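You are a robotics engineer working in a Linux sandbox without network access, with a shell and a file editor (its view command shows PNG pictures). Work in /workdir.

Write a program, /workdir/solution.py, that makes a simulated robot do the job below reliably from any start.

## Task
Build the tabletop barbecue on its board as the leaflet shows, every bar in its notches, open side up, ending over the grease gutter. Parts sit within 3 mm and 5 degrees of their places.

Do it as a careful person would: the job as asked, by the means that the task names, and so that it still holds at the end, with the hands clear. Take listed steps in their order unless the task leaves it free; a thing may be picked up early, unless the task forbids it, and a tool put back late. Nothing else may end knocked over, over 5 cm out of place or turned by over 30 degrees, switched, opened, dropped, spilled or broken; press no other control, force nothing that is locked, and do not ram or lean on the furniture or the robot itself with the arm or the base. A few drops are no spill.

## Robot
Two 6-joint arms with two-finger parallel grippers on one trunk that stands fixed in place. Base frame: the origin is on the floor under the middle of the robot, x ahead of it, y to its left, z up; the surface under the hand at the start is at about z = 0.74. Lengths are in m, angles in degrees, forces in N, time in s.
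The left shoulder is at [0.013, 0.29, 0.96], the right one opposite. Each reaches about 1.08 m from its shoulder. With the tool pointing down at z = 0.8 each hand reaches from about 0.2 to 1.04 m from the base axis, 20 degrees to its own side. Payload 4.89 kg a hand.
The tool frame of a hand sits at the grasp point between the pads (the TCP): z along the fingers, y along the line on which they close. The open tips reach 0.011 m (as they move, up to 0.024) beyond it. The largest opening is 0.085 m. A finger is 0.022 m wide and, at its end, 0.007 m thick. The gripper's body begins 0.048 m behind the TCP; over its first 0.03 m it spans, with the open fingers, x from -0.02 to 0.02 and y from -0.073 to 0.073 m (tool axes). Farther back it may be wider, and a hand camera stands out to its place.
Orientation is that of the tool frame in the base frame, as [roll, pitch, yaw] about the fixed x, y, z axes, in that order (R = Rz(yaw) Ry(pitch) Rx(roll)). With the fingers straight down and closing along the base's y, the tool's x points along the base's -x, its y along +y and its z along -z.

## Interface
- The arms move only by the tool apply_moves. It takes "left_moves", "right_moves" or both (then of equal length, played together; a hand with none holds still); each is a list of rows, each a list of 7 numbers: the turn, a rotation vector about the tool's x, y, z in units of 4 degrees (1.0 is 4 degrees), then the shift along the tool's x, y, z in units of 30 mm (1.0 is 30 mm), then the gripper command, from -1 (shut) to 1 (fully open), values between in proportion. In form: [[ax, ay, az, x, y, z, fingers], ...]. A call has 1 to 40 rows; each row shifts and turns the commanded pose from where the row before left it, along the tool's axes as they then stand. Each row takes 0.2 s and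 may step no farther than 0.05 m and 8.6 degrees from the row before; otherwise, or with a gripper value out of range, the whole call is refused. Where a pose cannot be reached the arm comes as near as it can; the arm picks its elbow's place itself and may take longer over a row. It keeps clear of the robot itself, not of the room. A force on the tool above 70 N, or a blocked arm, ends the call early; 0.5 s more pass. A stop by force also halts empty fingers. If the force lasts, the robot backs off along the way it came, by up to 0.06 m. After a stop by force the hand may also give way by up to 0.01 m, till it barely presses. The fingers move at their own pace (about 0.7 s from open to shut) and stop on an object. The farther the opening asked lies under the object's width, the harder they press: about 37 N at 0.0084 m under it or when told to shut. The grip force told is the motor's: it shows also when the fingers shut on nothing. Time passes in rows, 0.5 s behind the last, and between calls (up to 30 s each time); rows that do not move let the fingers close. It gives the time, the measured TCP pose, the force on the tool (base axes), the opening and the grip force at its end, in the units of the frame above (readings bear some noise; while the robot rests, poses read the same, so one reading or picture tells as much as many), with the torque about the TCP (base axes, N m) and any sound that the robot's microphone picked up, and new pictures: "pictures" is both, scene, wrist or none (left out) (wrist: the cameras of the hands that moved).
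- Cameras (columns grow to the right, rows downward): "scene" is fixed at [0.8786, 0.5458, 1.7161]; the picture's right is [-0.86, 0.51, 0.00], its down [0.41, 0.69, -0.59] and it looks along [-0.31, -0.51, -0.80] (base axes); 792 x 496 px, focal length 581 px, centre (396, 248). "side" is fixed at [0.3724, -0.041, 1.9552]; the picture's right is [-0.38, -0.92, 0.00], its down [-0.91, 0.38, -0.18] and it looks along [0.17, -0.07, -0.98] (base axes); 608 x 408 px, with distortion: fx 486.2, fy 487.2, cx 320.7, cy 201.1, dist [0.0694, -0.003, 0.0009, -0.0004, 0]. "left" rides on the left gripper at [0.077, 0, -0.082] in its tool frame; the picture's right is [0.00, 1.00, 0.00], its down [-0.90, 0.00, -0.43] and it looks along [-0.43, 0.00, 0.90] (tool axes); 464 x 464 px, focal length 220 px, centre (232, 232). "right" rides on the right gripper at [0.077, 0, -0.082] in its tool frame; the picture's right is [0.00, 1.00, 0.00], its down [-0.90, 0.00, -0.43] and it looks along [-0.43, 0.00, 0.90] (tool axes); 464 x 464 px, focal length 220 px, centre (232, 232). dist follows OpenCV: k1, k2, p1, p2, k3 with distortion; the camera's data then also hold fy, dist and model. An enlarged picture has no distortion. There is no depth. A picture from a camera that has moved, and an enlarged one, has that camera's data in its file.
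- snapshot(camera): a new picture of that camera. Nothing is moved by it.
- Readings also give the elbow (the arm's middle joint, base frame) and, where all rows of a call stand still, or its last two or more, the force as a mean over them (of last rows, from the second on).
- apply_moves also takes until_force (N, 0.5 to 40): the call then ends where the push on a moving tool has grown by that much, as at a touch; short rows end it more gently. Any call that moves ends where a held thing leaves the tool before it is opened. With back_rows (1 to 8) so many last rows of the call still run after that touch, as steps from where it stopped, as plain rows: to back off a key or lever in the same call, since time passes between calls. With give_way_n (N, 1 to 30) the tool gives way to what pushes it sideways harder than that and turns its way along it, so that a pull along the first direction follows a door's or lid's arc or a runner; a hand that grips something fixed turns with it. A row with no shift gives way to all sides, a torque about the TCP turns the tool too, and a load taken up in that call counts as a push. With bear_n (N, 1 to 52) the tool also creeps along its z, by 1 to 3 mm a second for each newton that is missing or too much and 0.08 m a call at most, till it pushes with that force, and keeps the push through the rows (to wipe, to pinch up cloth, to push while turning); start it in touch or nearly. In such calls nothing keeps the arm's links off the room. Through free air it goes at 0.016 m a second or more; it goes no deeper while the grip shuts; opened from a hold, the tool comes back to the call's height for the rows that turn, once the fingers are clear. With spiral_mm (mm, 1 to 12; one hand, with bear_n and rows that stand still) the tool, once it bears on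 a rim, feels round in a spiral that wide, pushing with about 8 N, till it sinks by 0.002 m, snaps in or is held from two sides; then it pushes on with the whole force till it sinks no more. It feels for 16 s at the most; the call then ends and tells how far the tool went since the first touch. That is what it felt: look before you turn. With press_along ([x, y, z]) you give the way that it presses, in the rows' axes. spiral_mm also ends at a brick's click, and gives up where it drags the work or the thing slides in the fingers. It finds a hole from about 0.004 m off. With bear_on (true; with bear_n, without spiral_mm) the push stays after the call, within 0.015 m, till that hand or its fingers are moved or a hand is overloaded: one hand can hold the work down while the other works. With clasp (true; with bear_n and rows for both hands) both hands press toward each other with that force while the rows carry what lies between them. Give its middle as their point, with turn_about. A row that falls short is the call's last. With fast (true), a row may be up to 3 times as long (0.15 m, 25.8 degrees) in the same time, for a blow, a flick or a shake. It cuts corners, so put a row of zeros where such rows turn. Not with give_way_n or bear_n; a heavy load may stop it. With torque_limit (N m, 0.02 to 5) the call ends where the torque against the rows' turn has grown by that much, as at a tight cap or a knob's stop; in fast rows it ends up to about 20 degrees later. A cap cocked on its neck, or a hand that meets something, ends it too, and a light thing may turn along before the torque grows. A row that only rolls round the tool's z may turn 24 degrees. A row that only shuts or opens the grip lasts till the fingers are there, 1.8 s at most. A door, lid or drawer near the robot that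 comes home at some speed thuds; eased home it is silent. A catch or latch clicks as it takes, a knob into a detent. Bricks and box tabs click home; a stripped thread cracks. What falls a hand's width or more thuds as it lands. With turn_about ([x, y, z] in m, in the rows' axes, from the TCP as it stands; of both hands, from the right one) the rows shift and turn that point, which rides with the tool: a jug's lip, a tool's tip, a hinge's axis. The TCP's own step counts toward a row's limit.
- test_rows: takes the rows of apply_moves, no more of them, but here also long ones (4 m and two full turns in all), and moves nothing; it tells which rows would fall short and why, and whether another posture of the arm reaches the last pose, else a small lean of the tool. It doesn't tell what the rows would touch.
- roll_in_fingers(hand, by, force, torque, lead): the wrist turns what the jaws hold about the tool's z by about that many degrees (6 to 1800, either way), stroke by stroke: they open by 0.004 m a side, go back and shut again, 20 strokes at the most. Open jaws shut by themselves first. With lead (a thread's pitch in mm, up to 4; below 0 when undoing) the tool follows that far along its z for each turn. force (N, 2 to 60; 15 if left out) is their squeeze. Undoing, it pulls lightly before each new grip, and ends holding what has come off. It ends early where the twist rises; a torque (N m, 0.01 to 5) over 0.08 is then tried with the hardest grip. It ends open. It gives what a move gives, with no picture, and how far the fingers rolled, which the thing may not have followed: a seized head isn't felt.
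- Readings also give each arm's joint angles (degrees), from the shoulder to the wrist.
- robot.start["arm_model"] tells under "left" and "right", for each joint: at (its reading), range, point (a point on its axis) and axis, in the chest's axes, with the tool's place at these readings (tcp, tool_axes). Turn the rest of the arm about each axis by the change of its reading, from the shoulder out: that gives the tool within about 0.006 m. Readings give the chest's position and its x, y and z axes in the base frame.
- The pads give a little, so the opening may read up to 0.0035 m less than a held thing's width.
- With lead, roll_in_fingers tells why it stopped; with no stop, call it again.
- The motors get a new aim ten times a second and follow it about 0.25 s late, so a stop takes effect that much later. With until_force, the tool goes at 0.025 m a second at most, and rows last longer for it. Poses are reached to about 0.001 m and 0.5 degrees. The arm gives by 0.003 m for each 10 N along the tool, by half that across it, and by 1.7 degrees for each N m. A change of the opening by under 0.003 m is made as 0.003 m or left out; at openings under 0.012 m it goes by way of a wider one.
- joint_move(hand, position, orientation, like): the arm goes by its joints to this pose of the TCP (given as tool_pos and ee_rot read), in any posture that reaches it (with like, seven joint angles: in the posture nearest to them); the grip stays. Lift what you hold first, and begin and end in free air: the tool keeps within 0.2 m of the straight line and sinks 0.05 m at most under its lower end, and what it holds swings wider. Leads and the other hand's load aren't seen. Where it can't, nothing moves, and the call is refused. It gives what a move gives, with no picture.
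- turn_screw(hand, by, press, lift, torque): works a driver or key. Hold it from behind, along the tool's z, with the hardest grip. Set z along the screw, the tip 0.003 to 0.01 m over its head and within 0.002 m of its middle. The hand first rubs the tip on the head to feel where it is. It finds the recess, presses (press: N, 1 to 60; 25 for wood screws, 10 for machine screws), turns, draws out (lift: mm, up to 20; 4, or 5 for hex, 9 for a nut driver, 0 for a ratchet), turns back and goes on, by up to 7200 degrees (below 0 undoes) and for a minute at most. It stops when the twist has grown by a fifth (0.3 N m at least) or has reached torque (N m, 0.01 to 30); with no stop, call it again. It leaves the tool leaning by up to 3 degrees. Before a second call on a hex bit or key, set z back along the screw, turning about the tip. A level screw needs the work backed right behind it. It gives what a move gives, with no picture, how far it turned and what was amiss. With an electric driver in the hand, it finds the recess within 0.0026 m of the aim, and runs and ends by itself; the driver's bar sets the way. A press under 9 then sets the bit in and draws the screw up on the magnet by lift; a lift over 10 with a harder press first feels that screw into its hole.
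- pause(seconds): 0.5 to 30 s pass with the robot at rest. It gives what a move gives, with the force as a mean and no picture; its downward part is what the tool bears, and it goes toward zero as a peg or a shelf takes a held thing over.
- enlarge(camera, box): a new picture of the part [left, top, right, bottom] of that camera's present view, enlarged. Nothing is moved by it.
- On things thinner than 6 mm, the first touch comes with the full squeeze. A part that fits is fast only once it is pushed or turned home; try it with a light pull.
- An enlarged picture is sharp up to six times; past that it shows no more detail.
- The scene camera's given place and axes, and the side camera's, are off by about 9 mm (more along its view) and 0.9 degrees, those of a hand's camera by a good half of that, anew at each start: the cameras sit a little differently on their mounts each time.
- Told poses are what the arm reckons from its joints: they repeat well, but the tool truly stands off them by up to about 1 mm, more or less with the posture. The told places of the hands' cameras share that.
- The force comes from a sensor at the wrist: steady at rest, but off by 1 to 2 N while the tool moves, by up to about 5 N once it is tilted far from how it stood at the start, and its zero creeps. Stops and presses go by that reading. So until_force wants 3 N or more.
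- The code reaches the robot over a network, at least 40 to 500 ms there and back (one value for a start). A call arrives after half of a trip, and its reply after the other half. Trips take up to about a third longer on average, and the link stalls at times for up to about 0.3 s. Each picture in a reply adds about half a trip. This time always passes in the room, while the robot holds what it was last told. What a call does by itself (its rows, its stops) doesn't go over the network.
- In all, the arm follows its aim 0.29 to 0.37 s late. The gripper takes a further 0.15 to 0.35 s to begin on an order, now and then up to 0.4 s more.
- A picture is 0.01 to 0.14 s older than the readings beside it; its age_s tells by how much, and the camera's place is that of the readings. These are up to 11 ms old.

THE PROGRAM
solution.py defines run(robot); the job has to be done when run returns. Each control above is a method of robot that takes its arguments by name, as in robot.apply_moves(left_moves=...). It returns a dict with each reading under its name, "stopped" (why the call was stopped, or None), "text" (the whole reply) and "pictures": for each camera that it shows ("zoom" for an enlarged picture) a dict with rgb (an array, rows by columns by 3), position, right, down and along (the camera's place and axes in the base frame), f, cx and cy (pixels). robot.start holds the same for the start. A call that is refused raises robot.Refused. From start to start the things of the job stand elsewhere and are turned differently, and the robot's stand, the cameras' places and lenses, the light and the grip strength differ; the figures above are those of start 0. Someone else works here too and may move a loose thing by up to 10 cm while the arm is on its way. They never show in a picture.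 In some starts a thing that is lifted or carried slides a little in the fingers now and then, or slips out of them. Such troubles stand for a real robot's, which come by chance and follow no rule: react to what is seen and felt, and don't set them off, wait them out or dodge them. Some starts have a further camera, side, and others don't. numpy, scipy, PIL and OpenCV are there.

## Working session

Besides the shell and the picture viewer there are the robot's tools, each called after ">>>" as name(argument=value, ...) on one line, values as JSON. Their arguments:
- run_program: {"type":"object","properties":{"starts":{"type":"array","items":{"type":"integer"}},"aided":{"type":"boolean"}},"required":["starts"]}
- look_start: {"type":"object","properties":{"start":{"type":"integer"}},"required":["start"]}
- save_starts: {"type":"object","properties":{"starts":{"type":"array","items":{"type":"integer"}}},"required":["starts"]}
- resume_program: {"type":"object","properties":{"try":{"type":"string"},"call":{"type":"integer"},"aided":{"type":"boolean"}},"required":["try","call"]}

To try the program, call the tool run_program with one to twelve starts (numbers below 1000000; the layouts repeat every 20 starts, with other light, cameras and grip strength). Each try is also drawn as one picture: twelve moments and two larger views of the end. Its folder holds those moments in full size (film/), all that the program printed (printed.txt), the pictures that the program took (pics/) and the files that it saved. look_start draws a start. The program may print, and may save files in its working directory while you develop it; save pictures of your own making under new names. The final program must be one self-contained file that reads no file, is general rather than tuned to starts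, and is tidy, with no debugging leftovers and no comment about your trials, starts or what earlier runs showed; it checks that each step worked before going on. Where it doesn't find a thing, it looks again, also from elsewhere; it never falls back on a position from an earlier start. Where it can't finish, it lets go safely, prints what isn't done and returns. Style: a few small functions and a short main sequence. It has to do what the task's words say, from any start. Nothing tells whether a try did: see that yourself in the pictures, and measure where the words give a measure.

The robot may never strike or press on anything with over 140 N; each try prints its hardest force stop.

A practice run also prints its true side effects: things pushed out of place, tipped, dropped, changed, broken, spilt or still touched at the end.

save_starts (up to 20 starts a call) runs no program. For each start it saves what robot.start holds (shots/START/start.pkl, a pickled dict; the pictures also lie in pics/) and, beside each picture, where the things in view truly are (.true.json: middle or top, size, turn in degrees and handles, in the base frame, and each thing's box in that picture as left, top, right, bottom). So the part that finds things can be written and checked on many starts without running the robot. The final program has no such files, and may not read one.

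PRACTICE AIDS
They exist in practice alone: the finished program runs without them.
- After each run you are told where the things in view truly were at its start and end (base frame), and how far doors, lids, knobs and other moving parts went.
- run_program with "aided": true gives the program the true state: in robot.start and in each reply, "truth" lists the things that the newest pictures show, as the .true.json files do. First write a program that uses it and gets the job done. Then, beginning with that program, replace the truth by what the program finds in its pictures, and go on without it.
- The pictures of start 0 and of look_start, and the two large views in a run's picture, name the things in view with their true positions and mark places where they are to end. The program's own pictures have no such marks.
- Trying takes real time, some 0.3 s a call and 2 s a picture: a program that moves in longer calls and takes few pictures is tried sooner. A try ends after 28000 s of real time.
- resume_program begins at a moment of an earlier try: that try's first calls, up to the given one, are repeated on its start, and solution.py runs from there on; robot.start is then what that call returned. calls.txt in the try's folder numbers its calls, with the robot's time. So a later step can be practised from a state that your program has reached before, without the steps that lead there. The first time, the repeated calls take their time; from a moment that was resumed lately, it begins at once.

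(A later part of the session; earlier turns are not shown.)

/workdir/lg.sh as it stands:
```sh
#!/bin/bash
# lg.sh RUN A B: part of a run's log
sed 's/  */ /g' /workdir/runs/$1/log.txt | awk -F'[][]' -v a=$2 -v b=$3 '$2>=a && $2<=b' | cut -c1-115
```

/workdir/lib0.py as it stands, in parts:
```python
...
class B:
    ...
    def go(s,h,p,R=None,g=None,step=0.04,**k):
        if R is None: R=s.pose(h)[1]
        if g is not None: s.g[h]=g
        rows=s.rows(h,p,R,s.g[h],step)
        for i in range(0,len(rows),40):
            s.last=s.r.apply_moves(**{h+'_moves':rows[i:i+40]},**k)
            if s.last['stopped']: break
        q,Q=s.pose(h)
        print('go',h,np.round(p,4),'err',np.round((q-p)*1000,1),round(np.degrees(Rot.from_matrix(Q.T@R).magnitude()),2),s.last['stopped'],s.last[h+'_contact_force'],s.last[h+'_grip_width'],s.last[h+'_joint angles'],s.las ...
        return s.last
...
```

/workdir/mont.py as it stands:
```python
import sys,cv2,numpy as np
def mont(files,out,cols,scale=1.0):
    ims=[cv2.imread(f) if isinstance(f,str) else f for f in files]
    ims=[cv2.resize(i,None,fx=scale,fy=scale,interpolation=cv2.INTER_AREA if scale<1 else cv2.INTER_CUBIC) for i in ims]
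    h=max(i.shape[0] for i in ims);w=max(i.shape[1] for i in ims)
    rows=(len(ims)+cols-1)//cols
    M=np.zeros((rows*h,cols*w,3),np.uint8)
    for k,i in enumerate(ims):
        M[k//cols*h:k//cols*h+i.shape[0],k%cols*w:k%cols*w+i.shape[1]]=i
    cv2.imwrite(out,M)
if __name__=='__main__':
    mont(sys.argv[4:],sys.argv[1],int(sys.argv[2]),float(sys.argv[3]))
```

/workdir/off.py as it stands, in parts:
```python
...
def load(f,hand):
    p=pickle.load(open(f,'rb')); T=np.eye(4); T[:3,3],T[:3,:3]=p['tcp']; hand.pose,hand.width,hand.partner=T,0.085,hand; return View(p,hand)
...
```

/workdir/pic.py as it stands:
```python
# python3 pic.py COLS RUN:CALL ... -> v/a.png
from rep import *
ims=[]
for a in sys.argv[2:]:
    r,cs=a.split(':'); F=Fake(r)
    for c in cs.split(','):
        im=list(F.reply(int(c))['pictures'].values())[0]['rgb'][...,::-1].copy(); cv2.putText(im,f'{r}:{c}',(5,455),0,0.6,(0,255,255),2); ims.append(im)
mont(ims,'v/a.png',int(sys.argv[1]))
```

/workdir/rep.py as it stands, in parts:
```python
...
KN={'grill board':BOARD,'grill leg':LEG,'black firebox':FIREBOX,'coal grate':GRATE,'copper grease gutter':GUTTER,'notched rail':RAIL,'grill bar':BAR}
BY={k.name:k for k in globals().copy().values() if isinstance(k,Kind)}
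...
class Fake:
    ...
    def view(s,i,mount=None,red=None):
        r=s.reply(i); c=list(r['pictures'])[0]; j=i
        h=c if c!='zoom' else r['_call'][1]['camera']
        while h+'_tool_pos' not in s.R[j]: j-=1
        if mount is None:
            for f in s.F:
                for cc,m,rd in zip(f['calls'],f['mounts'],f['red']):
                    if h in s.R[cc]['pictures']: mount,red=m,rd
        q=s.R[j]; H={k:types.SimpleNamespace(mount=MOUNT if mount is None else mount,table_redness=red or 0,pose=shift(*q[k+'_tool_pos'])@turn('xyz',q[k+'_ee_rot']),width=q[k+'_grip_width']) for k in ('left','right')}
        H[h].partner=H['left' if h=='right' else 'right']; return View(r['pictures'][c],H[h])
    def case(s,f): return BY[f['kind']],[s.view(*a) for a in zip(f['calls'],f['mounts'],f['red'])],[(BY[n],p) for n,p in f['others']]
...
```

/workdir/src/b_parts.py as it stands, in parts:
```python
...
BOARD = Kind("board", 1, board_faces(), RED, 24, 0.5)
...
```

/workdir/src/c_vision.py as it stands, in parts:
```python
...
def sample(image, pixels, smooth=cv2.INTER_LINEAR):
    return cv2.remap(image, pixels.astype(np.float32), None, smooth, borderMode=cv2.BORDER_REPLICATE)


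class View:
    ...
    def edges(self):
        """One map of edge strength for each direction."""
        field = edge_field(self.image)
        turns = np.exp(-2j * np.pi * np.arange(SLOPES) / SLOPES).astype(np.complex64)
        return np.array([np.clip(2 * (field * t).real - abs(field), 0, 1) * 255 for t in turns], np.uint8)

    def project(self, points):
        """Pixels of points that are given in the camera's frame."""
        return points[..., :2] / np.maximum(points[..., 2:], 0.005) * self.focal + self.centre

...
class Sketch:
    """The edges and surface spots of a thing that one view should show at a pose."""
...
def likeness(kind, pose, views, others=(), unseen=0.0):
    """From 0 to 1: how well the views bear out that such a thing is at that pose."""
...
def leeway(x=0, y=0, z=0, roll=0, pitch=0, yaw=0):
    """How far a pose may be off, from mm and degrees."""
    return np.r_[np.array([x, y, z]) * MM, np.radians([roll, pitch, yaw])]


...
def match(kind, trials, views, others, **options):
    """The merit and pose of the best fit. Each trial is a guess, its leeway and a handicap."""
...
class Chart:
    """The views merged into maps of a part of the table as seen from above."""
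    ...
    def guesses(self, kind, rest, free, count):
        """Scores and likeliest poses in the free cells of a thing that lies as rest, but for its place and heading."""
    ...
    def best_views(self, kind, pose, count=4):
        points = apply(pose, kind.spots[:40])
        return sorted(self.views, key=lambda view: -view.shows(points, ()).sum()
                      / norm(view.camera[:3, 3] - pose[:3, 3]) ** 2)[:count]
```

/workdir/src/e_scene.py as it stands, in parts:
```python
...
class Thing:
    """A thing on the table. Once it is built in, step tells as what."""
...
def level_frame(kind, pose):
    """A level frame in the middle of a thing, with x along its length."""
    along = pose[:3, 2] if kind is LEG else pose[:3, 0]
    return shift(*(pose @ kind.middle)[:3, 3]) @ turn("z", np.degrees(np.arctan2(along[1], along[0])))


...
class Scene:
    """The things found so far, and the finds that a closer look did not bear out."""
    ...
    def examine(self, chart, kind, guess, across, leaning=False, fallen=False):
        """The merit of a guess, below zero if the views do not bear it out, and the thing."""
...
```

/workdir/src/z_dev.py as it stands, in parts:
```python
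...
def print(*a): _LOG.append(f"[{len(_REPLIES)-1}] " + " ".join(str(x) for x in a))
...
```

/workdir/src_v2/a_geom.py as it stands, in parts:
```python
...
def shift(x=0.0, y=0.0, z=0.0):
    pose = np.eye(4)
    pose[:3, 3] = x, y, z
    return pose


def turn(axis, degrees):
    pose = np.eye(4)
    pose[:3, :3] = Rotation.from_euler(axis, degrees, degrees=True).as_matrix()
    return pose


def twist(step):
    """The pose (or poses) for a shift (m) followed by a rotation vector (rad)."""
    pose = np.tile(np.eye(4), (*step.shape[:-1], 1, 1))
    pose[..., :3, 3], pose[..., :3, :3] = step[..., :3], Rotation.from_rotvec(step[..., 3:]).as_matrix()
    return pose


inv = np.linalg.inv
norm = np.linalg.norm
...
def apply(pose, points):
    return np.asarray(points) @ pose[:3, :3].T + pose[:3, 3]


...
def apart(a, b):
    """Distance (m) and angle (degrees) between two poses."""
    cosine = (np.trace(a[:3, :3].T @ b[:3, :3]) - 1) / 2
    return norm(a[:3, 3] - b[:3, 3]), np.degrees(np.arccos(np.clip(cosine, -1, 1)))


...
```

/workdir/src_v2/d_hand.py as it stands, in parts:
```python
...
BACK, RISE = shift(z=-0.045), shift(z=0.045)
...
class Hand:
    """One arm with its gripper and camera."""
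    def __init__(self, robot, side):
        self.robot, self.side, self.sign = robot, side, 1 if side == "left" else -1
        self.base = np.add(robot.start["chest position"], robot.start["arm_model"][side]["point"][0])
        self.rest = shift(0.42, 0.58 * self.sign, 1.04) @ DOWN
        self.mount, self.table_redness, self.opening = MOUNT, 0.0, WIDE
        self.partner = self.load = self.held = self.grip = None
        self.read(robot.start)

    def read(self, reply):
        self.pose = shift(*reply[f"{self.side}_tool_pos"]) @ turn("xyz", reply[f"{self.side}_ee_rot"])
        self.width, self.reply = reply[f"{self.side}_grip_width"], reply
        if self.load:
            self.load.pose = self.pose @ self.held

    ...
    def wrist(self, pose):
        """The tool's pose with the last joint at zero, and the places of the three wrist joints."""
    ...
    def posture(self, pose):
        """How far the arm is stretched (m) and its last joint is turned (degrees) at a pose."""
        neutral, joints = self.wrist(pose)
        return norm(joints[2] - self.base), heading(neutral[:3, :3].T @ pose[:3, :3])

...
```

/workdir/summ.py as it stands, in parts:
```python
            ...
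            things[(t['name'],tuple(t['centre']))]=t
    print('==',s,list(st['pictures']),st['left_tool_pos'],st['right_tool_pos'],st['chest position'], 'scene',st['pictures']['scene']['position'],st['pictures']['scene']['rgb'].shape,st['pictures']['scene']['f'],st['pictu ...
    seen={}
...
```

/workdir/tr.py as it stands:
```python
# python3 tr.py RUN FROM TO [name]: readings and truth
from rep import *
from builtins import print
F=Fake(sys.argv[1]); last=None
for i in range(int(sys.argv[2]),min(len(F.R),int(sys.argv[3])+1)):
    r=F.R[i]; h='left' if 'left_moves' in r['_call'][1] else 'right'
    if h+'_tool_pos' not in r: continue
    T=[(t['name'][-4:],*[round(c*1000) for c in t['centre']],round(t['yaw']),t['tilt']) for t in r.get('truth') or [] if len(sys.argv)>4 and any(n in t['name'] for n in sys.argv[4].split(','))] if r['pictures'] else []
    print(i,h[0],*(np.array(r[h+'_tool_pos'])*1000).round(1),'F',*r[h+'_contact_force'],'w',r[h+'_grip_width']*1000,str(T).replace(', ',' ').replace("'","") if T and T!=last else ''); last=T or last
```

```bash
cd /workdir && python3 tr.py 012_start0 30 48 leg | cut -c1-200; python3 pic.py 4 012_start0:28,37,41,44 012_start3:33,35,47 012_start5:58
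```

```text
30 l 789.6 152.2 800.7 F 0.6 0.8 0.6 w 16.1 
31 l 789.8 152.1 832.3 F 0.7 0.6 -1.2 w 16.1 
32 l 789.9 152.1 841.1 F 0.2 0.7 -0.3 w 21.6 
33 l 789.9 152.1 841.1 F -0.1 0.5 -0.2 w 31.7 
34 l 789.9 152.1 886.5 F 0.4 0.4 -0.1 w 31.7 
35 l 803.4 167.6 980.1 F 0.2 0.2 0.4 w 31.7 
36 l 803.4 167.5 980.1 F 0.2 0.2 0.5 w 84.8 
37 l 803.4 167.5 980.1 F 0.1 -0.1 0.2 w 84.8 [( leg 651 343 748 177 90) ( leg 741 253 783 -57 23) ( leg 743 212 783 -73 17) ( leg 862 27 748 -4 90)]
38 l 770.2 156.0 979.9 F 0.9 0.5 -0.1 w 84.8 
39 l 770.2 156.0 979.8 F 0.9 0.4 0.0 w 84.8 
40 l 796.8 133.0 980.0 F 0.0 0.8 0.6 w 84.8 
41 l 796.8 133.1 980.0 F 0.0 0.7 0.6 w 84.8 
42 r 418.1 -579.4 1039.6 F -0.1 0.1 0.1 w 28.299999999999997 
43 l 421.9 581.0 1041.5 F 1.4 0.1 -0.1 w 84.8 
44 r 613.7 -164.9 882.4 F -0.5 -1.6 -0.7 w 28.299999999999997 
45 r 627.5 -96.4 820.7 F -0.3 -1.5 -0.7 w 28.299999999999997 
46 r 667.7 -78.7 979.6 F -0.3 -0.2 0.3 w 28.299999999999997 
47 r 667.7 -78.7 979.7 F -0.3 -0.2 0.0 w 84.8 
48 r 667.7 -78.7 979.7 F -0.4 -0.1 0.0 w 84.8 
```

View /workdir/v/a.png

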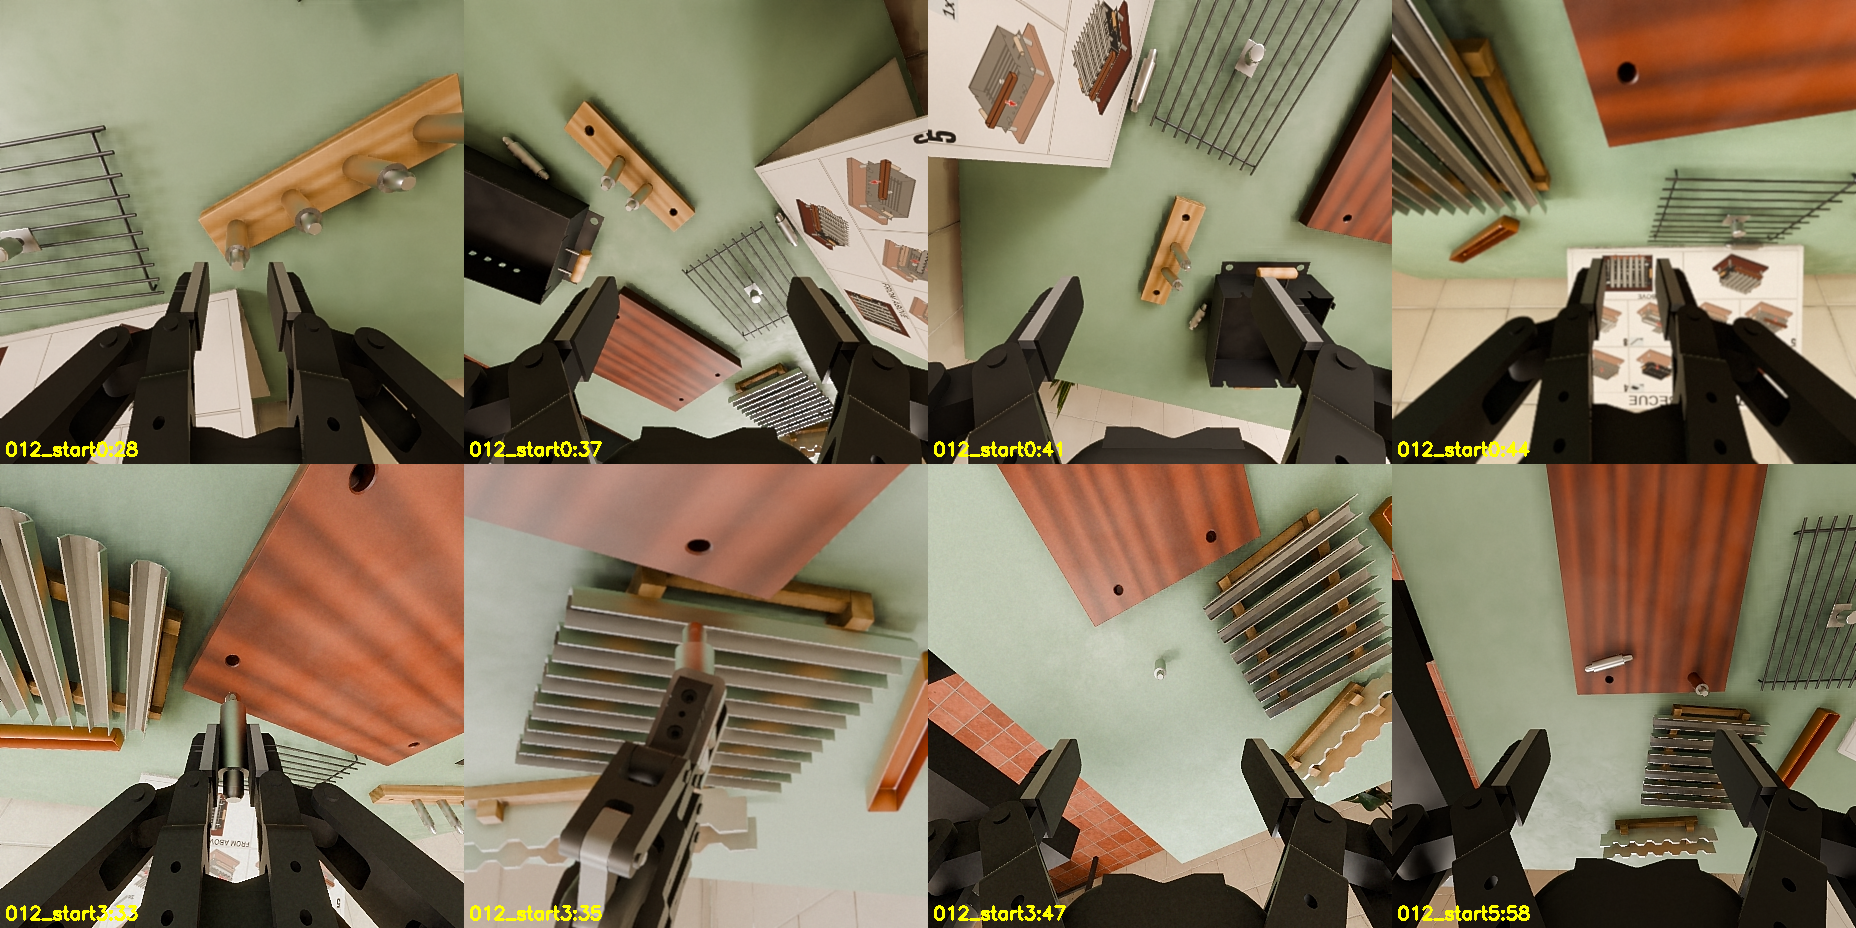

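```bash
cd /workdir && ./lg.sh 012_start2 26 999 | grep -v -E "fit (board|firebox|coal|leg hol|grill|notched|rail|bar rack|grease).* True|LACK bar rack|verify leg True" | head -60; cat > t10.py <<'EOF'
# recorded searches for fallen parts against truth: python3 t10.py 'RUNGLOB' [-v]
from rep import *
from builtins import print
def cases(g):
  for d in sorted(glob.glob('runs/'+g)):
    F=Fake(d[5:])
    for f in F.F:
        if 'disc' not in f['o']: continue
        k=BY[f['kind']]; known=[(p@k.middle)[:3,3] for n,p in f['others'] if n==k.name]
        T={tuple(t['centre']):t for c in f['calls'] for t in F.R[c].get('truth') or [] if KN.get(t['name']) is k}
        miss=[t for c,t in T.items() if min([norm(c-x) for x in known]+[9])>0.008]
        if len(known)<k.count: yield d[5:],F,f,k,miss
def build(F,f):
    k,V,O=F.case(f); sc=Scene(); sc.table=f['table']; sc.things=[Thing(*o) for o in O]
    return sc,Chart(V,f['centre'],f['cells'])
if __name__=='__main__':
  for run,F,f,k,miss in cases(sys.argv[1]):
    sc,ch=build(F,f); G=sc.guesses(ch,k,True); out=[]
    for t in miss:
        best=(-2,)
        for yaw in range(0,180,15) if t['tilt']>45 else [0]:
            g=shift(*t['centre'])@turn('z',yaw)@turn('y',90*(t['tilt']>45))@inv(k.middle); V=ch.best_views(k,g)
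            m,p=match(k,[(g,leeway(2,2,yaw=9),0)],V,sc.things,pivot=level_frame(k,g),crowd=100); best=max(best,(round(m,2),round(likeness(k,p,V,sc.things),2)))
        out.append((t['tilt'],*map(float,best),round(norm(np.array(t['centre'][:2])-f['centre']),2),[i for i,g in enumerate(G) if norm((g@k.middle)[:3,3]-t['centre'])<0.015]))
    E=[sc.examine(ch,k,g,7,True,True) for g in G]; E=[(round(float(m),2),round(float(likeness(*t,ch.best_views(*t),sc.things)),2)) for m,t in E if min([norm(t.centre-u['centre']) for u in miss]+[9])>0.015]
    print(run,max(f['calls']),'true',out,'ghost',max(E))
EOF
python3 t10.py '012_start[05]' & python3 t10.py '012_start[23]' > /tmp/o; wait; cat /tmp/o
```

```text
[28] fit leg True [0.47, 0.44] [ 0.2 -0.4 0. ] [ 0. 0. -0.]
[32] NOTE DROP leg [0.754 0.207 0.87 ]
[32] Trouble: dropped on purpose
[41] fit leg True [0.41, 0.38, 0.6] [0.1 0.2 0. ] [ 0. 0. -0.]
[41] fit leg True [0.49, 0.46, 0.47] [-0. -0. 0.] [ 0. 0. -0.]
[41] fit leg True [0.51, 0.51, 0.48] [ 0.2 -0.1 0. ] [ 0. 0. -0.]
[41] found leg [0.753 0.207 0.781] 74 0 0.49
[44] fit leg True [0.46, 0.47] [ 0.1 -0.1 0. ] [ 0. 0. -0.]
[50] fit leg HELD True [0.48, 0.73] [0.4 0. 0. ] [ 0.2 0.4 -0. ]
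[52] fit leg HELD True [0.47, 0.5] [-0. 0. -0.] [ 0.1 0.4 -0. ]
[58] fit leg True [0.67, 0.63] [ 0.7 -0.2 0. ] [ 0. 0. -0.]
[60] fit leg True [0.5, 0.47] [ 0.6 -0.4 0. ] [ 0. 0. -0.]
[65] NOTE DROP leg [0.635 0.067 0.87 ]
[65] Trouble: dropped on purpose
[74] found leg [0.617 0.075 0.772] -155 90 0.43
[74] NOTE plan leg [('right', 3.0, 16)]
[78] fit leg True [0.34, 0.55] [-0. -0.2 -0.5] [-0.1 0. 0. ]
[84] fit leg HELD True [0.7, 0.42] [ 0. 0.2 -0.4] [-0.1 0.5 -0. ]
[86] fit leg HELD True [0.69, 0.57] [ 0.1 0.1 -0. ] [-0. 0.1 -0. ]
[92] fit leg True [0.59, 0.54] [-0.7 -0. 0. ] [ 0. 0. -0.]
[96] fit leg True [0.46, 0.49] [ 0.2 -0.2 0. ] [ 0. 0. -0.]
[100] NOTE DROP leg [0.782 0.299 0.871]
[100] Trouble: dropped on purpose
[109] fit leg holder False [0.04, 0.04, 0.07] [0. 0. 0.] [ 0. 0. -0.]
[109] fit leg False [0.09, 0.1, 0.08] [0. 0. 0.] [ 0. 0. -0.]
[109] found leg holder [0.817 0.291 0.75 ] 88 0 0.83
[109] found leg [0.82 0.363 0.781] 88 0 0.54
[109] found leg [0.695 0.138 0.748] 146 90 0.4
[109] NOTE plan leg [('left', 3.0, 16)]
[112] fit leg True [0.4, 0.41] [-0. -0.2 -0.4] [-0.5 0. 0. ]
[114] Trouble: the fingers did not close on the leg
[123] found leg [ 0.739 -0.093 0.76 ] 0 90 0.4
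[123] NOTE plan leg [('right', 0.7, 16), ('left', 0.0, 16)]
[126] fit leg True [0.39, 0.38] [0. 7.2 4.7] [ 0.5 0. -0. ]
[126] NOTE plan leg [('right', 0.7, 16), ('left', 0.0, 16)]
[128] fit leg True [0.29, 0.33] [ 0. 0.4 -4.3] [-0.6 0. 0. ]
[129] STOP stopped in row 15 (right hand): the force on the tool changed by as mu [[-0.8, 0.2, 0.9]]
[130] Trouble: the fingers did not close on the leg
[139] fit leg True [0.7, 0.71, 0.74] [0.8 0.1 0. ] [ 0. 0. -0.]
[139] found leg [0.817 0.122 0.834] 177 90 0.41
[139] NOTE plan leg [('left', 3.0, 16)]
[143] fit leg False [0.05, 0.17] [0. 0. 0.] [ 0. 0. -0.]
[143] Trouble: the leg is not where it was
[150] found leg [ 0.82 -0.096 0.76 ] 3 90 0.35
[153] fit leg True [0.47, 0.48] [-0.2 -0.7 0. ] [0. 0. 0.]
[159] fit leg HELD True [0.5, 0.73] [0.4 0.2 0.5] [ 0. 1.9 -0. ]
[161] fit leg HELD True [0.47, 0.51] [ 0.1 0.1 -0.5] [-0.1 -0.2 0. ]
[167] fit leg True [0.7, 0.7] [ 0.3 -0.6 0. ] [0. 0. 0.]
[167] NOTE plan leg [('right', 3.0, 16)]
[171] fit leg False [0.17, 0.27] [0. 0. 0.] [ 0. 0. -0.]
[171] Trouble: the leg is not where it was
[178] found leg [0.814 0.221 0.781] 88 0 0.32
[181] fit leg False [0.12, 0.12] [-0. 0. 0.] [0. 0. 0.]
[181] Trouble: the leg is not where it was
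[188] found leg [0.695 0.138 0.748] 146 90 0.39
[188] NOTE plan leg [('left', 3.0, 16)]
[191] fit leg True [0.35, 0.39] [-0. -0.1 -0.4] [-1.3 0. 0. ]
[193] Trouble: the fingers did not close on the leg
[202] fit leg True [0.71, 0.7, 0.7] [-0.3 -0. 0. ] [0. 0. 0.]
[202] found leg [ 0.763 -0.044 0.76 ] -91 90 0.36
012_start0 41 true [(90, 0.27, 0.41, np.float64(0.24), []), (23, 0.09, 0.12, np.float64(0.11), []), (17, 0.18, 0.22, np.float64(0.08), []), (90, 0.18, 0.35, np.float64(0.14), [])] ghost (0.19, 0.38)
012_start0 52 true [(90, 0.0, 0.0, np.float64(0.44), []), (23, 0.18, 0.36, np.float64(0.36), []), (17, 0.16, 0.25, np.float64(0.32), []), (90, 0.17, 0.33, np.float64(0.23), [])] ghost (0.23, 0.31)
012_start0 62 true [(90, 0.0, 0.0, np.float64(0.46), []), (23, 0.11, 0.3, np.float64(0.37), []), (17, 0.17, 0.27, np.float64(0.32), []), (90, 0.19, 0.35, np.float64(0.21), [])] ghost (0.17, 0.33)
012_start0 95 true [(90, 0.0, 0.0, np.float64(0.66), []), (90, 0.0, 0.0, np.float64(0.89), []), (0, 0.34, 0.36, np.float64(0.0), []), (90, 0.0, 0.0, np.float64(0.5), [])] ghost (0.16, 0.3)
012_start0 106 true [(90, 0.3, 0.3, np.float64(0.39), []), (90, 0.21, 0.24, np.float64(0.6), []), (0, 0.52, 0.55, np.float64(0.29), []), (90, 0.16, 0.18, np.float64(0.41), [])] ghost (0.17, 0.3)
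012_start5 58 true [(90, 0.25, 0.39, np.float64(0.03), [])] ghost (0.27, 0.4)
012_start5 69 true [(90, 0.15, 0.34, np.float64(0.22), [])] ghost (0.24, 0.33)
012_start5 79 true [(90, 0.25, 0.39, np.float64(0.03), [])] ghost (0.26, 0.41)
012_start5 89 true [(90, 0.18, 0.35, np.float64(0.23), [])] ghost (0.15, 0.37)
012_start5 100 true [(90, 0.24, 0.37, np.float64(0.14), [])] ghost (0.25, 0.37)
012_start2 41 true [(0, 0.44, 0.5, np.float64(0.0), [])] ghost (0.21, 0.36)
012_start2 74 true [(90, 0.32, 0.43, np.float64(0.02), [13])] ghost (0.19, 0.36)
012_start2 109 true [(0, 0.49, 0.55, np.float64(0.07), []), (90, 0.26, 0.4, np.float64(0.18), [5])] ghost (0.21, 0.36)
012_start2 123 true [(90, 0.27, 0.41, np.float64(0.0), [])] ghost (0.22, 0.4)
012_start2 139 true [(90, 0.18, 0.33, np.float64(0.23), [])] ghost (0.19, 0.41)
012_start2 150 true [(90, 0.29, 0.43, np.float64(0.12), [])] ghost (0.18, 0.35)
012_start2 178 true [(90, 0.2, 0.37, np.float64(0.26), [])] ghost (0.24, 0.36)
012_start2 188 true [(90, 0.26, 0.4, np.float64(0.15), [17])] ghost (0.28, 0.48)
012_start2 202 true [(90, 0.26, 0.39, np.float64(0.0), [])] ghost (0.21, 0.36)
012_start2 212 true [(90, 0.2, 0.34, np.float64(0.19), [])] ghost (0.22, 0.41)
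012_start2 222 true [(90, 0.26, 0.4, np.float64(0.17), [17])] ghost (0.25, 0.44)
012_start3 47 true [(0, 0.48, 0.51, np.float64(0.0), [])] ghost (0.27, 0.38)
012_start3 57 true [(0, 0.37, 0.42, np.float64(0.33), [3, 9])] ghost (0.22, 0.32)
012_start3 67 true [(0, 0.53, 0.56, np.float64(0.02), [])] ghost (0.19, 0.35)
012_start3 77 true [(0, 0.44, 0.5, np.float64(0.24), [8])] ghost (0.22, 0.32)
012_start3 87 true [(0, 0.4, 0.46, np.float64(0.37), [])] ghost (0.26, 0.39)
```

```bash
cd /workdir && cat > t11.py <<'EOF'
from t10 import *
ims=[]
for g,cs in (('012_start5',(58,)),('012_start2',(74,123,)),('012_start0',(41,)),('012_start3',(47,))):
  for run,F,f,k,miss in cases(g):
    if max(f['calls']) not in cs: continue
    sc,ch=build(F,f)
    for t in miss:
        if 5<t['tilt']<80: continue
        B=[]
        for yaw in range(0,180,15) if t['tilt']>45 else [0]:
            g=shift(*t['centre'])@turn('z',yaw)@turn('y',90*(t['tilt']>45))@inv(k.middle); V=ch.views
            B.append(match(k,[(g,leeway(2,2,yaw=9),0)],V,sc.things,pivot=level_frame(k,g),crowd=100))
        p=max(B,key=lambda b:b[0])[1]
        for v in V:
            s=Sketch(v,k,p,sc.things); c=v.project(apply(inv(v.camera),t['centre']))
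            if len(s.spots): px=v.project(apply(s.seen,s.spots)); print(run,t['tilt'],np.percentile(sample(v.redness,px[None])-v.hand.table_redness,[10,30,50,70,90]).round(2))
            M=np.array([[4,0,100-4*c[0]],[0,4,100-4*c[1]]]); im=cv2.warpAffine(v.image[...,::-1].clip(0,255).astype(np.uint8),M,(200,200),flags=cv2.INTER_CUBIC)
            e=cv2.warpAffine(v.edges.max(0),M,(200,200))[...,None].repeat(3,2)
            for u in s.pixels*4+M[:,2]: cv2.circle(e,tuple(map(int,u)),1,(0,0,255),-1)
            ims.append(np.hstack([im,e]))
mont(ims,'v/a.png',3)
EOF
python3 t11.py; python3 tr.py 012_start2 112 115 leg | cut -c1-200
```

```text
012_start5 90 [0.06 0.08 0.13 0.19 0.3 ]
012_start5 90 [0.13 0.15 0.17 0.19 0.31]
012_start5 90 [0.08 0.11 0.13 0.17 0.24]
012_start2 90 [0.12 0.13 0.14 0.17 0.24]
012_start2 90 [0.13 0.14 0.15 0.17 0.25]
012_start2 90 [0.06 0.07 0.11 0.15 0.2 ]
012_start2 90 [0.05 0.07 0.1  0.13 0.15]
012_start2 90 [0.05 0.08 0.1  0.13 0.14]
012_start2 90 [0.06 0.08 0.1  0.12 0.13]
012_start0 90 [0.16 0.19 0.21 0.22 0.25]
012_start0 90 [0.12 0.17 0.19 0.21 0.22]
012_start0 90 [0.14 0.17 0.19 0.2  0.22]
012_start0 90 [0.08 0.09 0.12 0.14 0.17]
012_start0 90 [0.08 0.11 0.14 0.16 0.17]
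012_start0 90 [0.07 0.1  0.14 0.17 0.19]
012_start3 0 [0.04 0.05 0.06 0.07 0.09]
012_start3 0 [0.06 0.08 0.08 0.08 0.11]
012_start3 0 [0.04 0.04 0.05 0.06 0.07]
112 l 718.2 120.2 828.3 F 0.7 0.6 0.1 w 28.299999999999997 [( leg 820 363 781 -109 0) ( leg 695 138 748 57 90) ( leg 501 -118 785 106 0) ( leg 622 -115 785 -166 0)]
113 l 719.3 119.9 821.6 F 1.0 0.9 -0.7 w 28.299999999999997 
114 l 719.3 120.0 821.6 F 0.9 0.6 -0.5 w 0.0 
115 l 719.3 120.0 821.6 F 1.1 0.6 -0.5 w 28.0 
```

View /workdir/v/a.png

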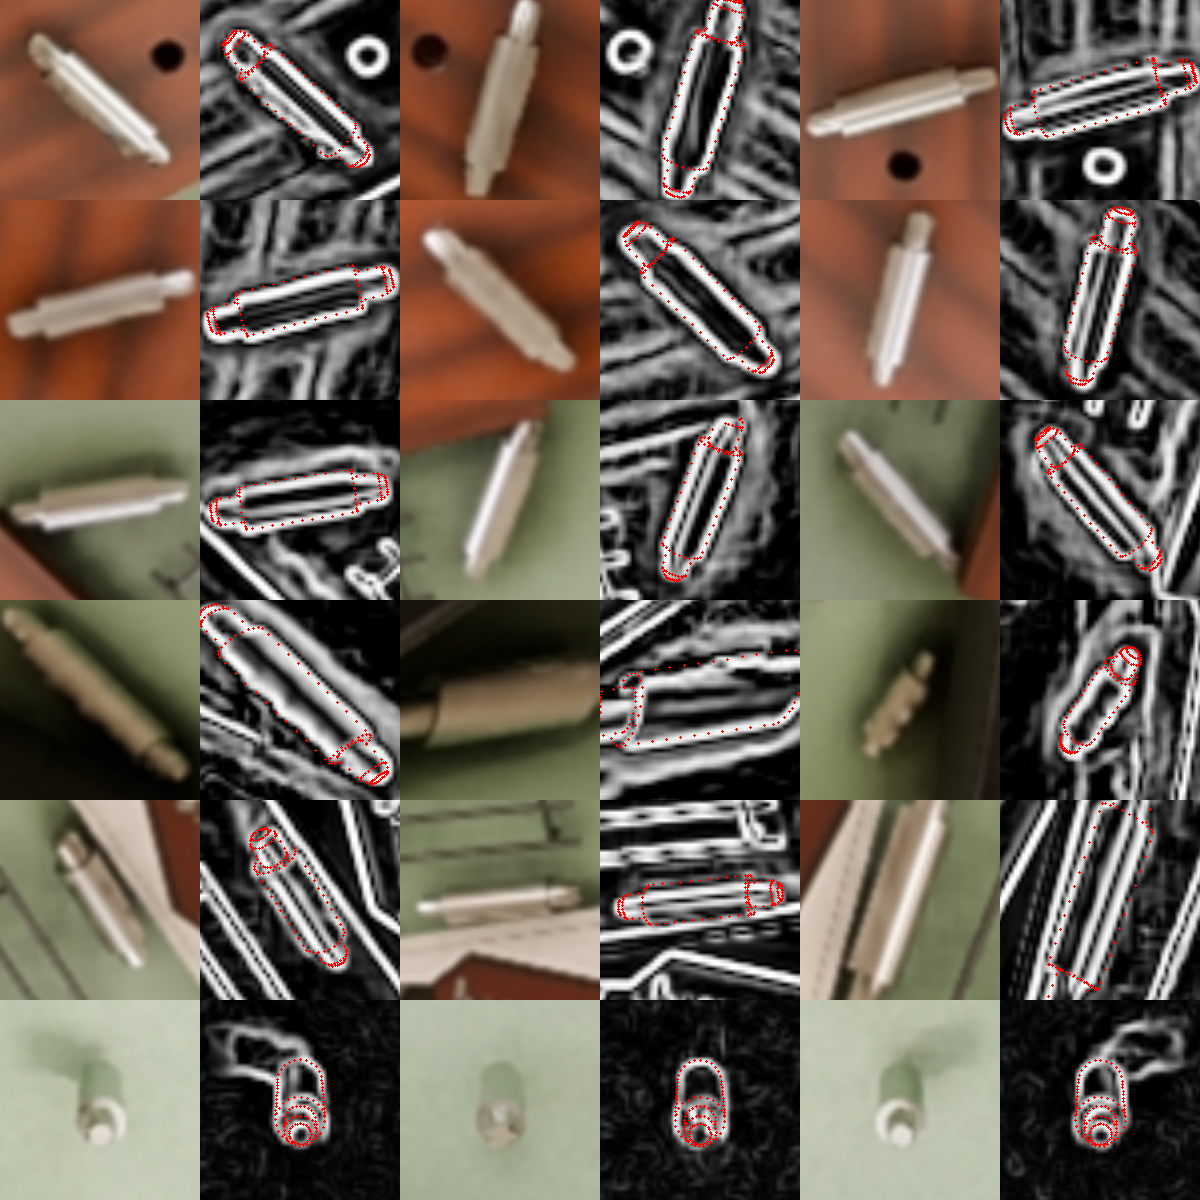

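```bash
cd /workdir && python3 - <<'EOF'
from rep import *
from builtins import print
F=Fake('012_start2')
for i in (111,112,113):
    r=F.R[i]; print(i,r['left_tool_pos'],r['left_ee_rot'],r['left_joint angles'],r['text'][:330].replace('\n',' | ') if i==112 else '')
print(F.R[0]['arm_model']['left']['range'])
import re
C=collections.Counter()
for d in sorted(glob.glob('runs/01[012]_*')):
    R,_=pickle.load(open(d+'/rec.pkl','rb')); P={}
    for i,r in enumerate(R):
        for h in ('left','right'):
            if h+'_tool_pos' not in r: continue
            T=shift(*r[h+'_tool_pos'])@turn('xyz',r[h+'_ee_rot']); rows=r['_call'][1].get(h+'_moves')
            if rows and not r['stopped']:
                G=P[h]
                for x in rows: G=G@twist(np.r_[np.array(x[3:6])*0.03,np.radians(np.array(x[:3])*4)])
                e=apart(G,T)
                if e[0]>0.005 or e[1]>1.5: print(d[5:],i,h,round(e[0]*1000),round(e[1],1),r[h+'_joint angles'])
            P[h]=T
EOF
```

```text
111 [0.6737, 0.0651, 0.8588] [179.9, -44.9, 146.5] [22.0, 72.7, 0.0, 15.2, 43.7, 98.2, -8.2] 
112 [0.7182, 0.1202, 0.8283] [179.9, -44.8, 146.5] [17.6, 81.5, 0.0, 1.8, 39.6, 101.2, -11.4] time: 350.1 | left_tool_pos: [0.7182, 0.1202, 0.8283] | left_ee_rot: [179.9, -44.8, 146.5] | left_contact_force: [0.7, 0.6, 0.1] | left_wrist_torque: [-0.03, 0.06, 0.09] | left_grip_width: 0.0283 | left_finger_force: 0.0 | left_joint angles: [17.6, 81.5, 0.0, 1.8, 39.6, 101.2, -11.4] | left_elbow: [0.4581, 0.286, 1.0231] | left hand out of reach,
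113 [0.7193, 0.1199, 0.8216] [179.9, -44.8, 146.5] [17.6, 82.3, 0.0, 1.1, 39.8, 101.3, -11.4] 
[[-170.0, 170.0], [-95.0, 112.0], [0.0, 0.0], [2.0, 164.0], [-66.0, 273.0], [-170.0, 170.0], [-175.0, 175.0]]
010_start10 161 left 142 22.5 [-54.0, -52.0, 0.0, 131.2, 80.5, 68.1, -70.8]
010_start10 179 left 149 29.5 [-43.3, -49.8, 0.0, 130.8, 88.2, 69.4, -45.4]
010_start4 81 right 101 29.3 [-52.1, -51.8, 0.0, 134.3, 80.0, 72.1, -49.6]
010_start4 82 right 131 76.3 [-52.2, -51.8, 0.0, 134.2, 79.7, 72.1, -50.3]
010_start4 257 left 200 48.6 [-38.0, -51.8, 0.0, 130.7, 84.4, 70.1, -28.7]
011_start1 49 right 15 0.2 [-49.9, -51.4, 0.0, 140.8, 74.1, 54.8, -115.2]
011_start12 33 right 233 46.7 [-48.3, -51.2, 0.0, 135.0, 83.1, 71.9, -49.2]
011_start13 54 right 168 27.6 [-51.5, -51.8, 0.0, 135.2, 83.6, 69.9, -60.2]
011_start13 55 right 42 6.5 [-51.5, -52.1, 0.0, 135.3, 83.5, 69.8, -61.3]
011_start14 247 left 152 35.2 [-38.7, -51.1, 0.0, 131.4, 89.4, 68.9, -34.4]
011_start14 263 left 166 26.6 [-46.4, -50.9, 0.0, 129.7, 83.1, 69.4, -58.3]
011_start14 311 left 10 2.4 [-42.8, -50.0, 0.0, 134.0, 66.9, 56.6, -117.2]
011_start18 520 left 5 0.0 [34.0, 27.6, 0.0, 84.1, 110.1, 89.1, 29.2]
011_start7 259 left 167 33.1 [-44.2, -50.1, 0.0, 129.9, 85.1, 69.6, -46.6]
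011_start7 275 left 163 30.6 [-50.7, -51.7, 0.0, 128.6, 78.4, 69.2, -61.0]
011_start9 49 right 209 41.8 [-49.3, -51.2, 0.0, 135.0, 83.7, 71.2, -53.0]
011_start9 155 left 140 13.6 [-52.7, -51.9, 0.0, 129.8, 76.3, 70.3, -56.3]
011_start9 156 left 52 39.8 [-52.7, -52.3, 0.0, 129.9, 76.3, 70.2, -56.8]
012_start2 112 left 33 0.2 [17.6, 81.5, 0.0, 1.8, 39.6, 101.2, -11.4]
012_start2 113 left 58 0.4 [17.6, 82.3, 0.0, 1.1, 39.8, 101.3, -11.4]
012_start2 116 left 44 0.2 [17.6, 82.2, 0.0, 1.1, 39.9, 101.2, -11.5]
012_start2 191 left 30 0.2 [17.7, 82.0, 0.0, 1.1, 39.5, 101.4, -11.7]
012_start2 192 left 55 0.8 [17.6, 82.5, 0.0, 1.1, 40.1, 101.2, -11.5]
012_start2 195 left 43 0.2 [17.6, 82.3, 0.0, 1.1, 40.1, 101.1, -11.5]
012_start3 69 right 39 0.2 [-41.4, -37.3, 0.0, 146.8, 76.5, 57.6, 39.6]
012_start5 61 left 75 0.2 [0.5, -17.9, 0.0, 159.1, 186.2, 90.7, 0.7]
```

```bash
cd /workdir
python3 - <<'EOF'
from rep import *
from builtins import print
for run,cs in (('012_start2',(112,113)),('010_start4',(81,82,83)),('011_start12',(33,)),('012_start3',(69,)),('012_start5',(61,)),('011_start1',(49,)),('011_start14',(311,247)),('011_start9',(155,156))):
  F=Fake(run)
  for i in cs:
    r=F.R[i]; h='left' if 'left_moves' in r['_call'][1] else 'right'
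    if h+'_tool_pos' not in r: continue
    H=Hand(F,h); H.read(r); J=H.wrist(H.pose)[1]
    print(run,i,h,len(r['_call'][1].get(h+'_moves',[])),r[h+'_tool_pos'],'r',norm((J[0]-H.base)[:2]).round(3),np.round(H.posture(H.pose),2),r[h+'_elbow'],[l[:230] for l in r['text'].split('\n') if 'hand' in l and 'picture' not in l])
EOF
```

```text
012_start2 112 left 6 [0.7182, 0.1202, 0.8283] r 0.892 [ 0.82 11.44] [0.4581, 0.286, 1.0231] ['left hand out of reach, approached as far as the arm can: row 5 (row 5: joint 3 at its end (1 is at the shoulder); short by 0.033 m and 0.0 degrees)']
012_start2 113 left 22 [0.7193, 0.1199, 0.8216] r 0.893 [ 0.82 11.44] [0.4592, 0.2861, 1.0169] ['left hand out of reach, approached as far as the arm can: row 3 (row 3: joint 3 at its end (1 is at the shoulder); short by 0.005 m and 0.0 degrees)']
010_start4 81 right 40 [0.3133, -0.4058, 1.0395] r 0.204 [  0.32 -49.56] [-0.1402, -0.152, 1.223] ["right hand out of reach, approached as far as the arm can: row 28 (row 28: the arm would meet the robot's body; short by 0.007 m and 1.0 degrees)"]
010_start4 82 right 19 [0.3126, -0.4055, 1.0394] r 0.204 [  0.32 -50.32] [-0.139, -0.1521, 1.2228] ["right hand out of reach, approached as far as the arm can: row 1 (row 1: the arm would meet the robot's body; short by 0.007 m and 3.0 degrees)"]
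011_start12 33 right 38 [0.3195, -0.397, 1.0374] r 0.208 [  0.31 -49.27] [-0.155, -0.168, 1.226] ["right hand out of reach, approached as far as the arm can: row 18 (row 18: the arm would meet the robot's body; short by 0.01 m and 1.0 degrees)"]
012_start3 69 right 34 [0.2975, -0.2779, 0.9411] r 0.237 [ 0.24 39.59] [-0.1292, -0.2449, 1.2982] ["right hand out of reach, approached as far as the arm can: row 33 (row 33: the arm would meet the robot's body; short by 0.038 m and 0.0 degrees)"]
012_start5 61 left 14 [0.4153, 0.2857, 0.9581] r 0.229 [ 0.15 -0.77] [-0.07, 0.414, 1.3642] ["left hand out of reach, approached as far as the arm can: row 12 (row 12: the arm would meet the robot's body; short by 0.036 m and 0.0 degrees)"]
011_start1 49 right 14 [0.3362, -0.3231, 1.012] r 0.206 [   0.28 -115.2 ] [-0.149, -0.1619, 1.225] ["right hand out of reach, approached as far as the arm can: row 13 (row 13: the arm would meet the robot's body; short by 0.015 m and 0.0 degrees)"]
011_start14 311 left 14 [0.3151, 0.2919, 1.0515] r 0.209 [  0.32 117.04] [-0.1741, 0.1942, 1.233] ["left hand out of reach, approached as far as the arm can: row 12 (row 12: the arm would meet the robot's body; short by 0.01 m and 3.0 degrees)"]
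011_start14 247 left 23 [0.3464, 0.3658, 1.0853] r 0.205 [ 0.34 34.46] [-0.194, 0.208, 1.227] ["left hand out of reach, approached as far as the arm can: row 14 (row 14: the arm would meet the robot's body; short by 0.013 m and 1.0 degrees)"]
011_start9 155 left 40 [0.3176, 0.4029, 1.0739] r 0.2 [ 0.35 56.36] [-0.137, 0.1502, 1.2219] ["left hand out of reach, approached as far as the arm can: row 25 (row 25: the arm would meet the robot's body; short by 0.007 m and 1.0 degrees)"]
011_start9 156 left 8 [0.3174, 0.4014, 1.074] r 0.199 [ 0.35 56.84] [-0.1381, 0.148, 1.2199] ["left hand out of reach, approached as far as the arm can: row 1 (row 1: the arm would meet the robot's body; short by 0.008 m and 5.0 degrees)"]
```

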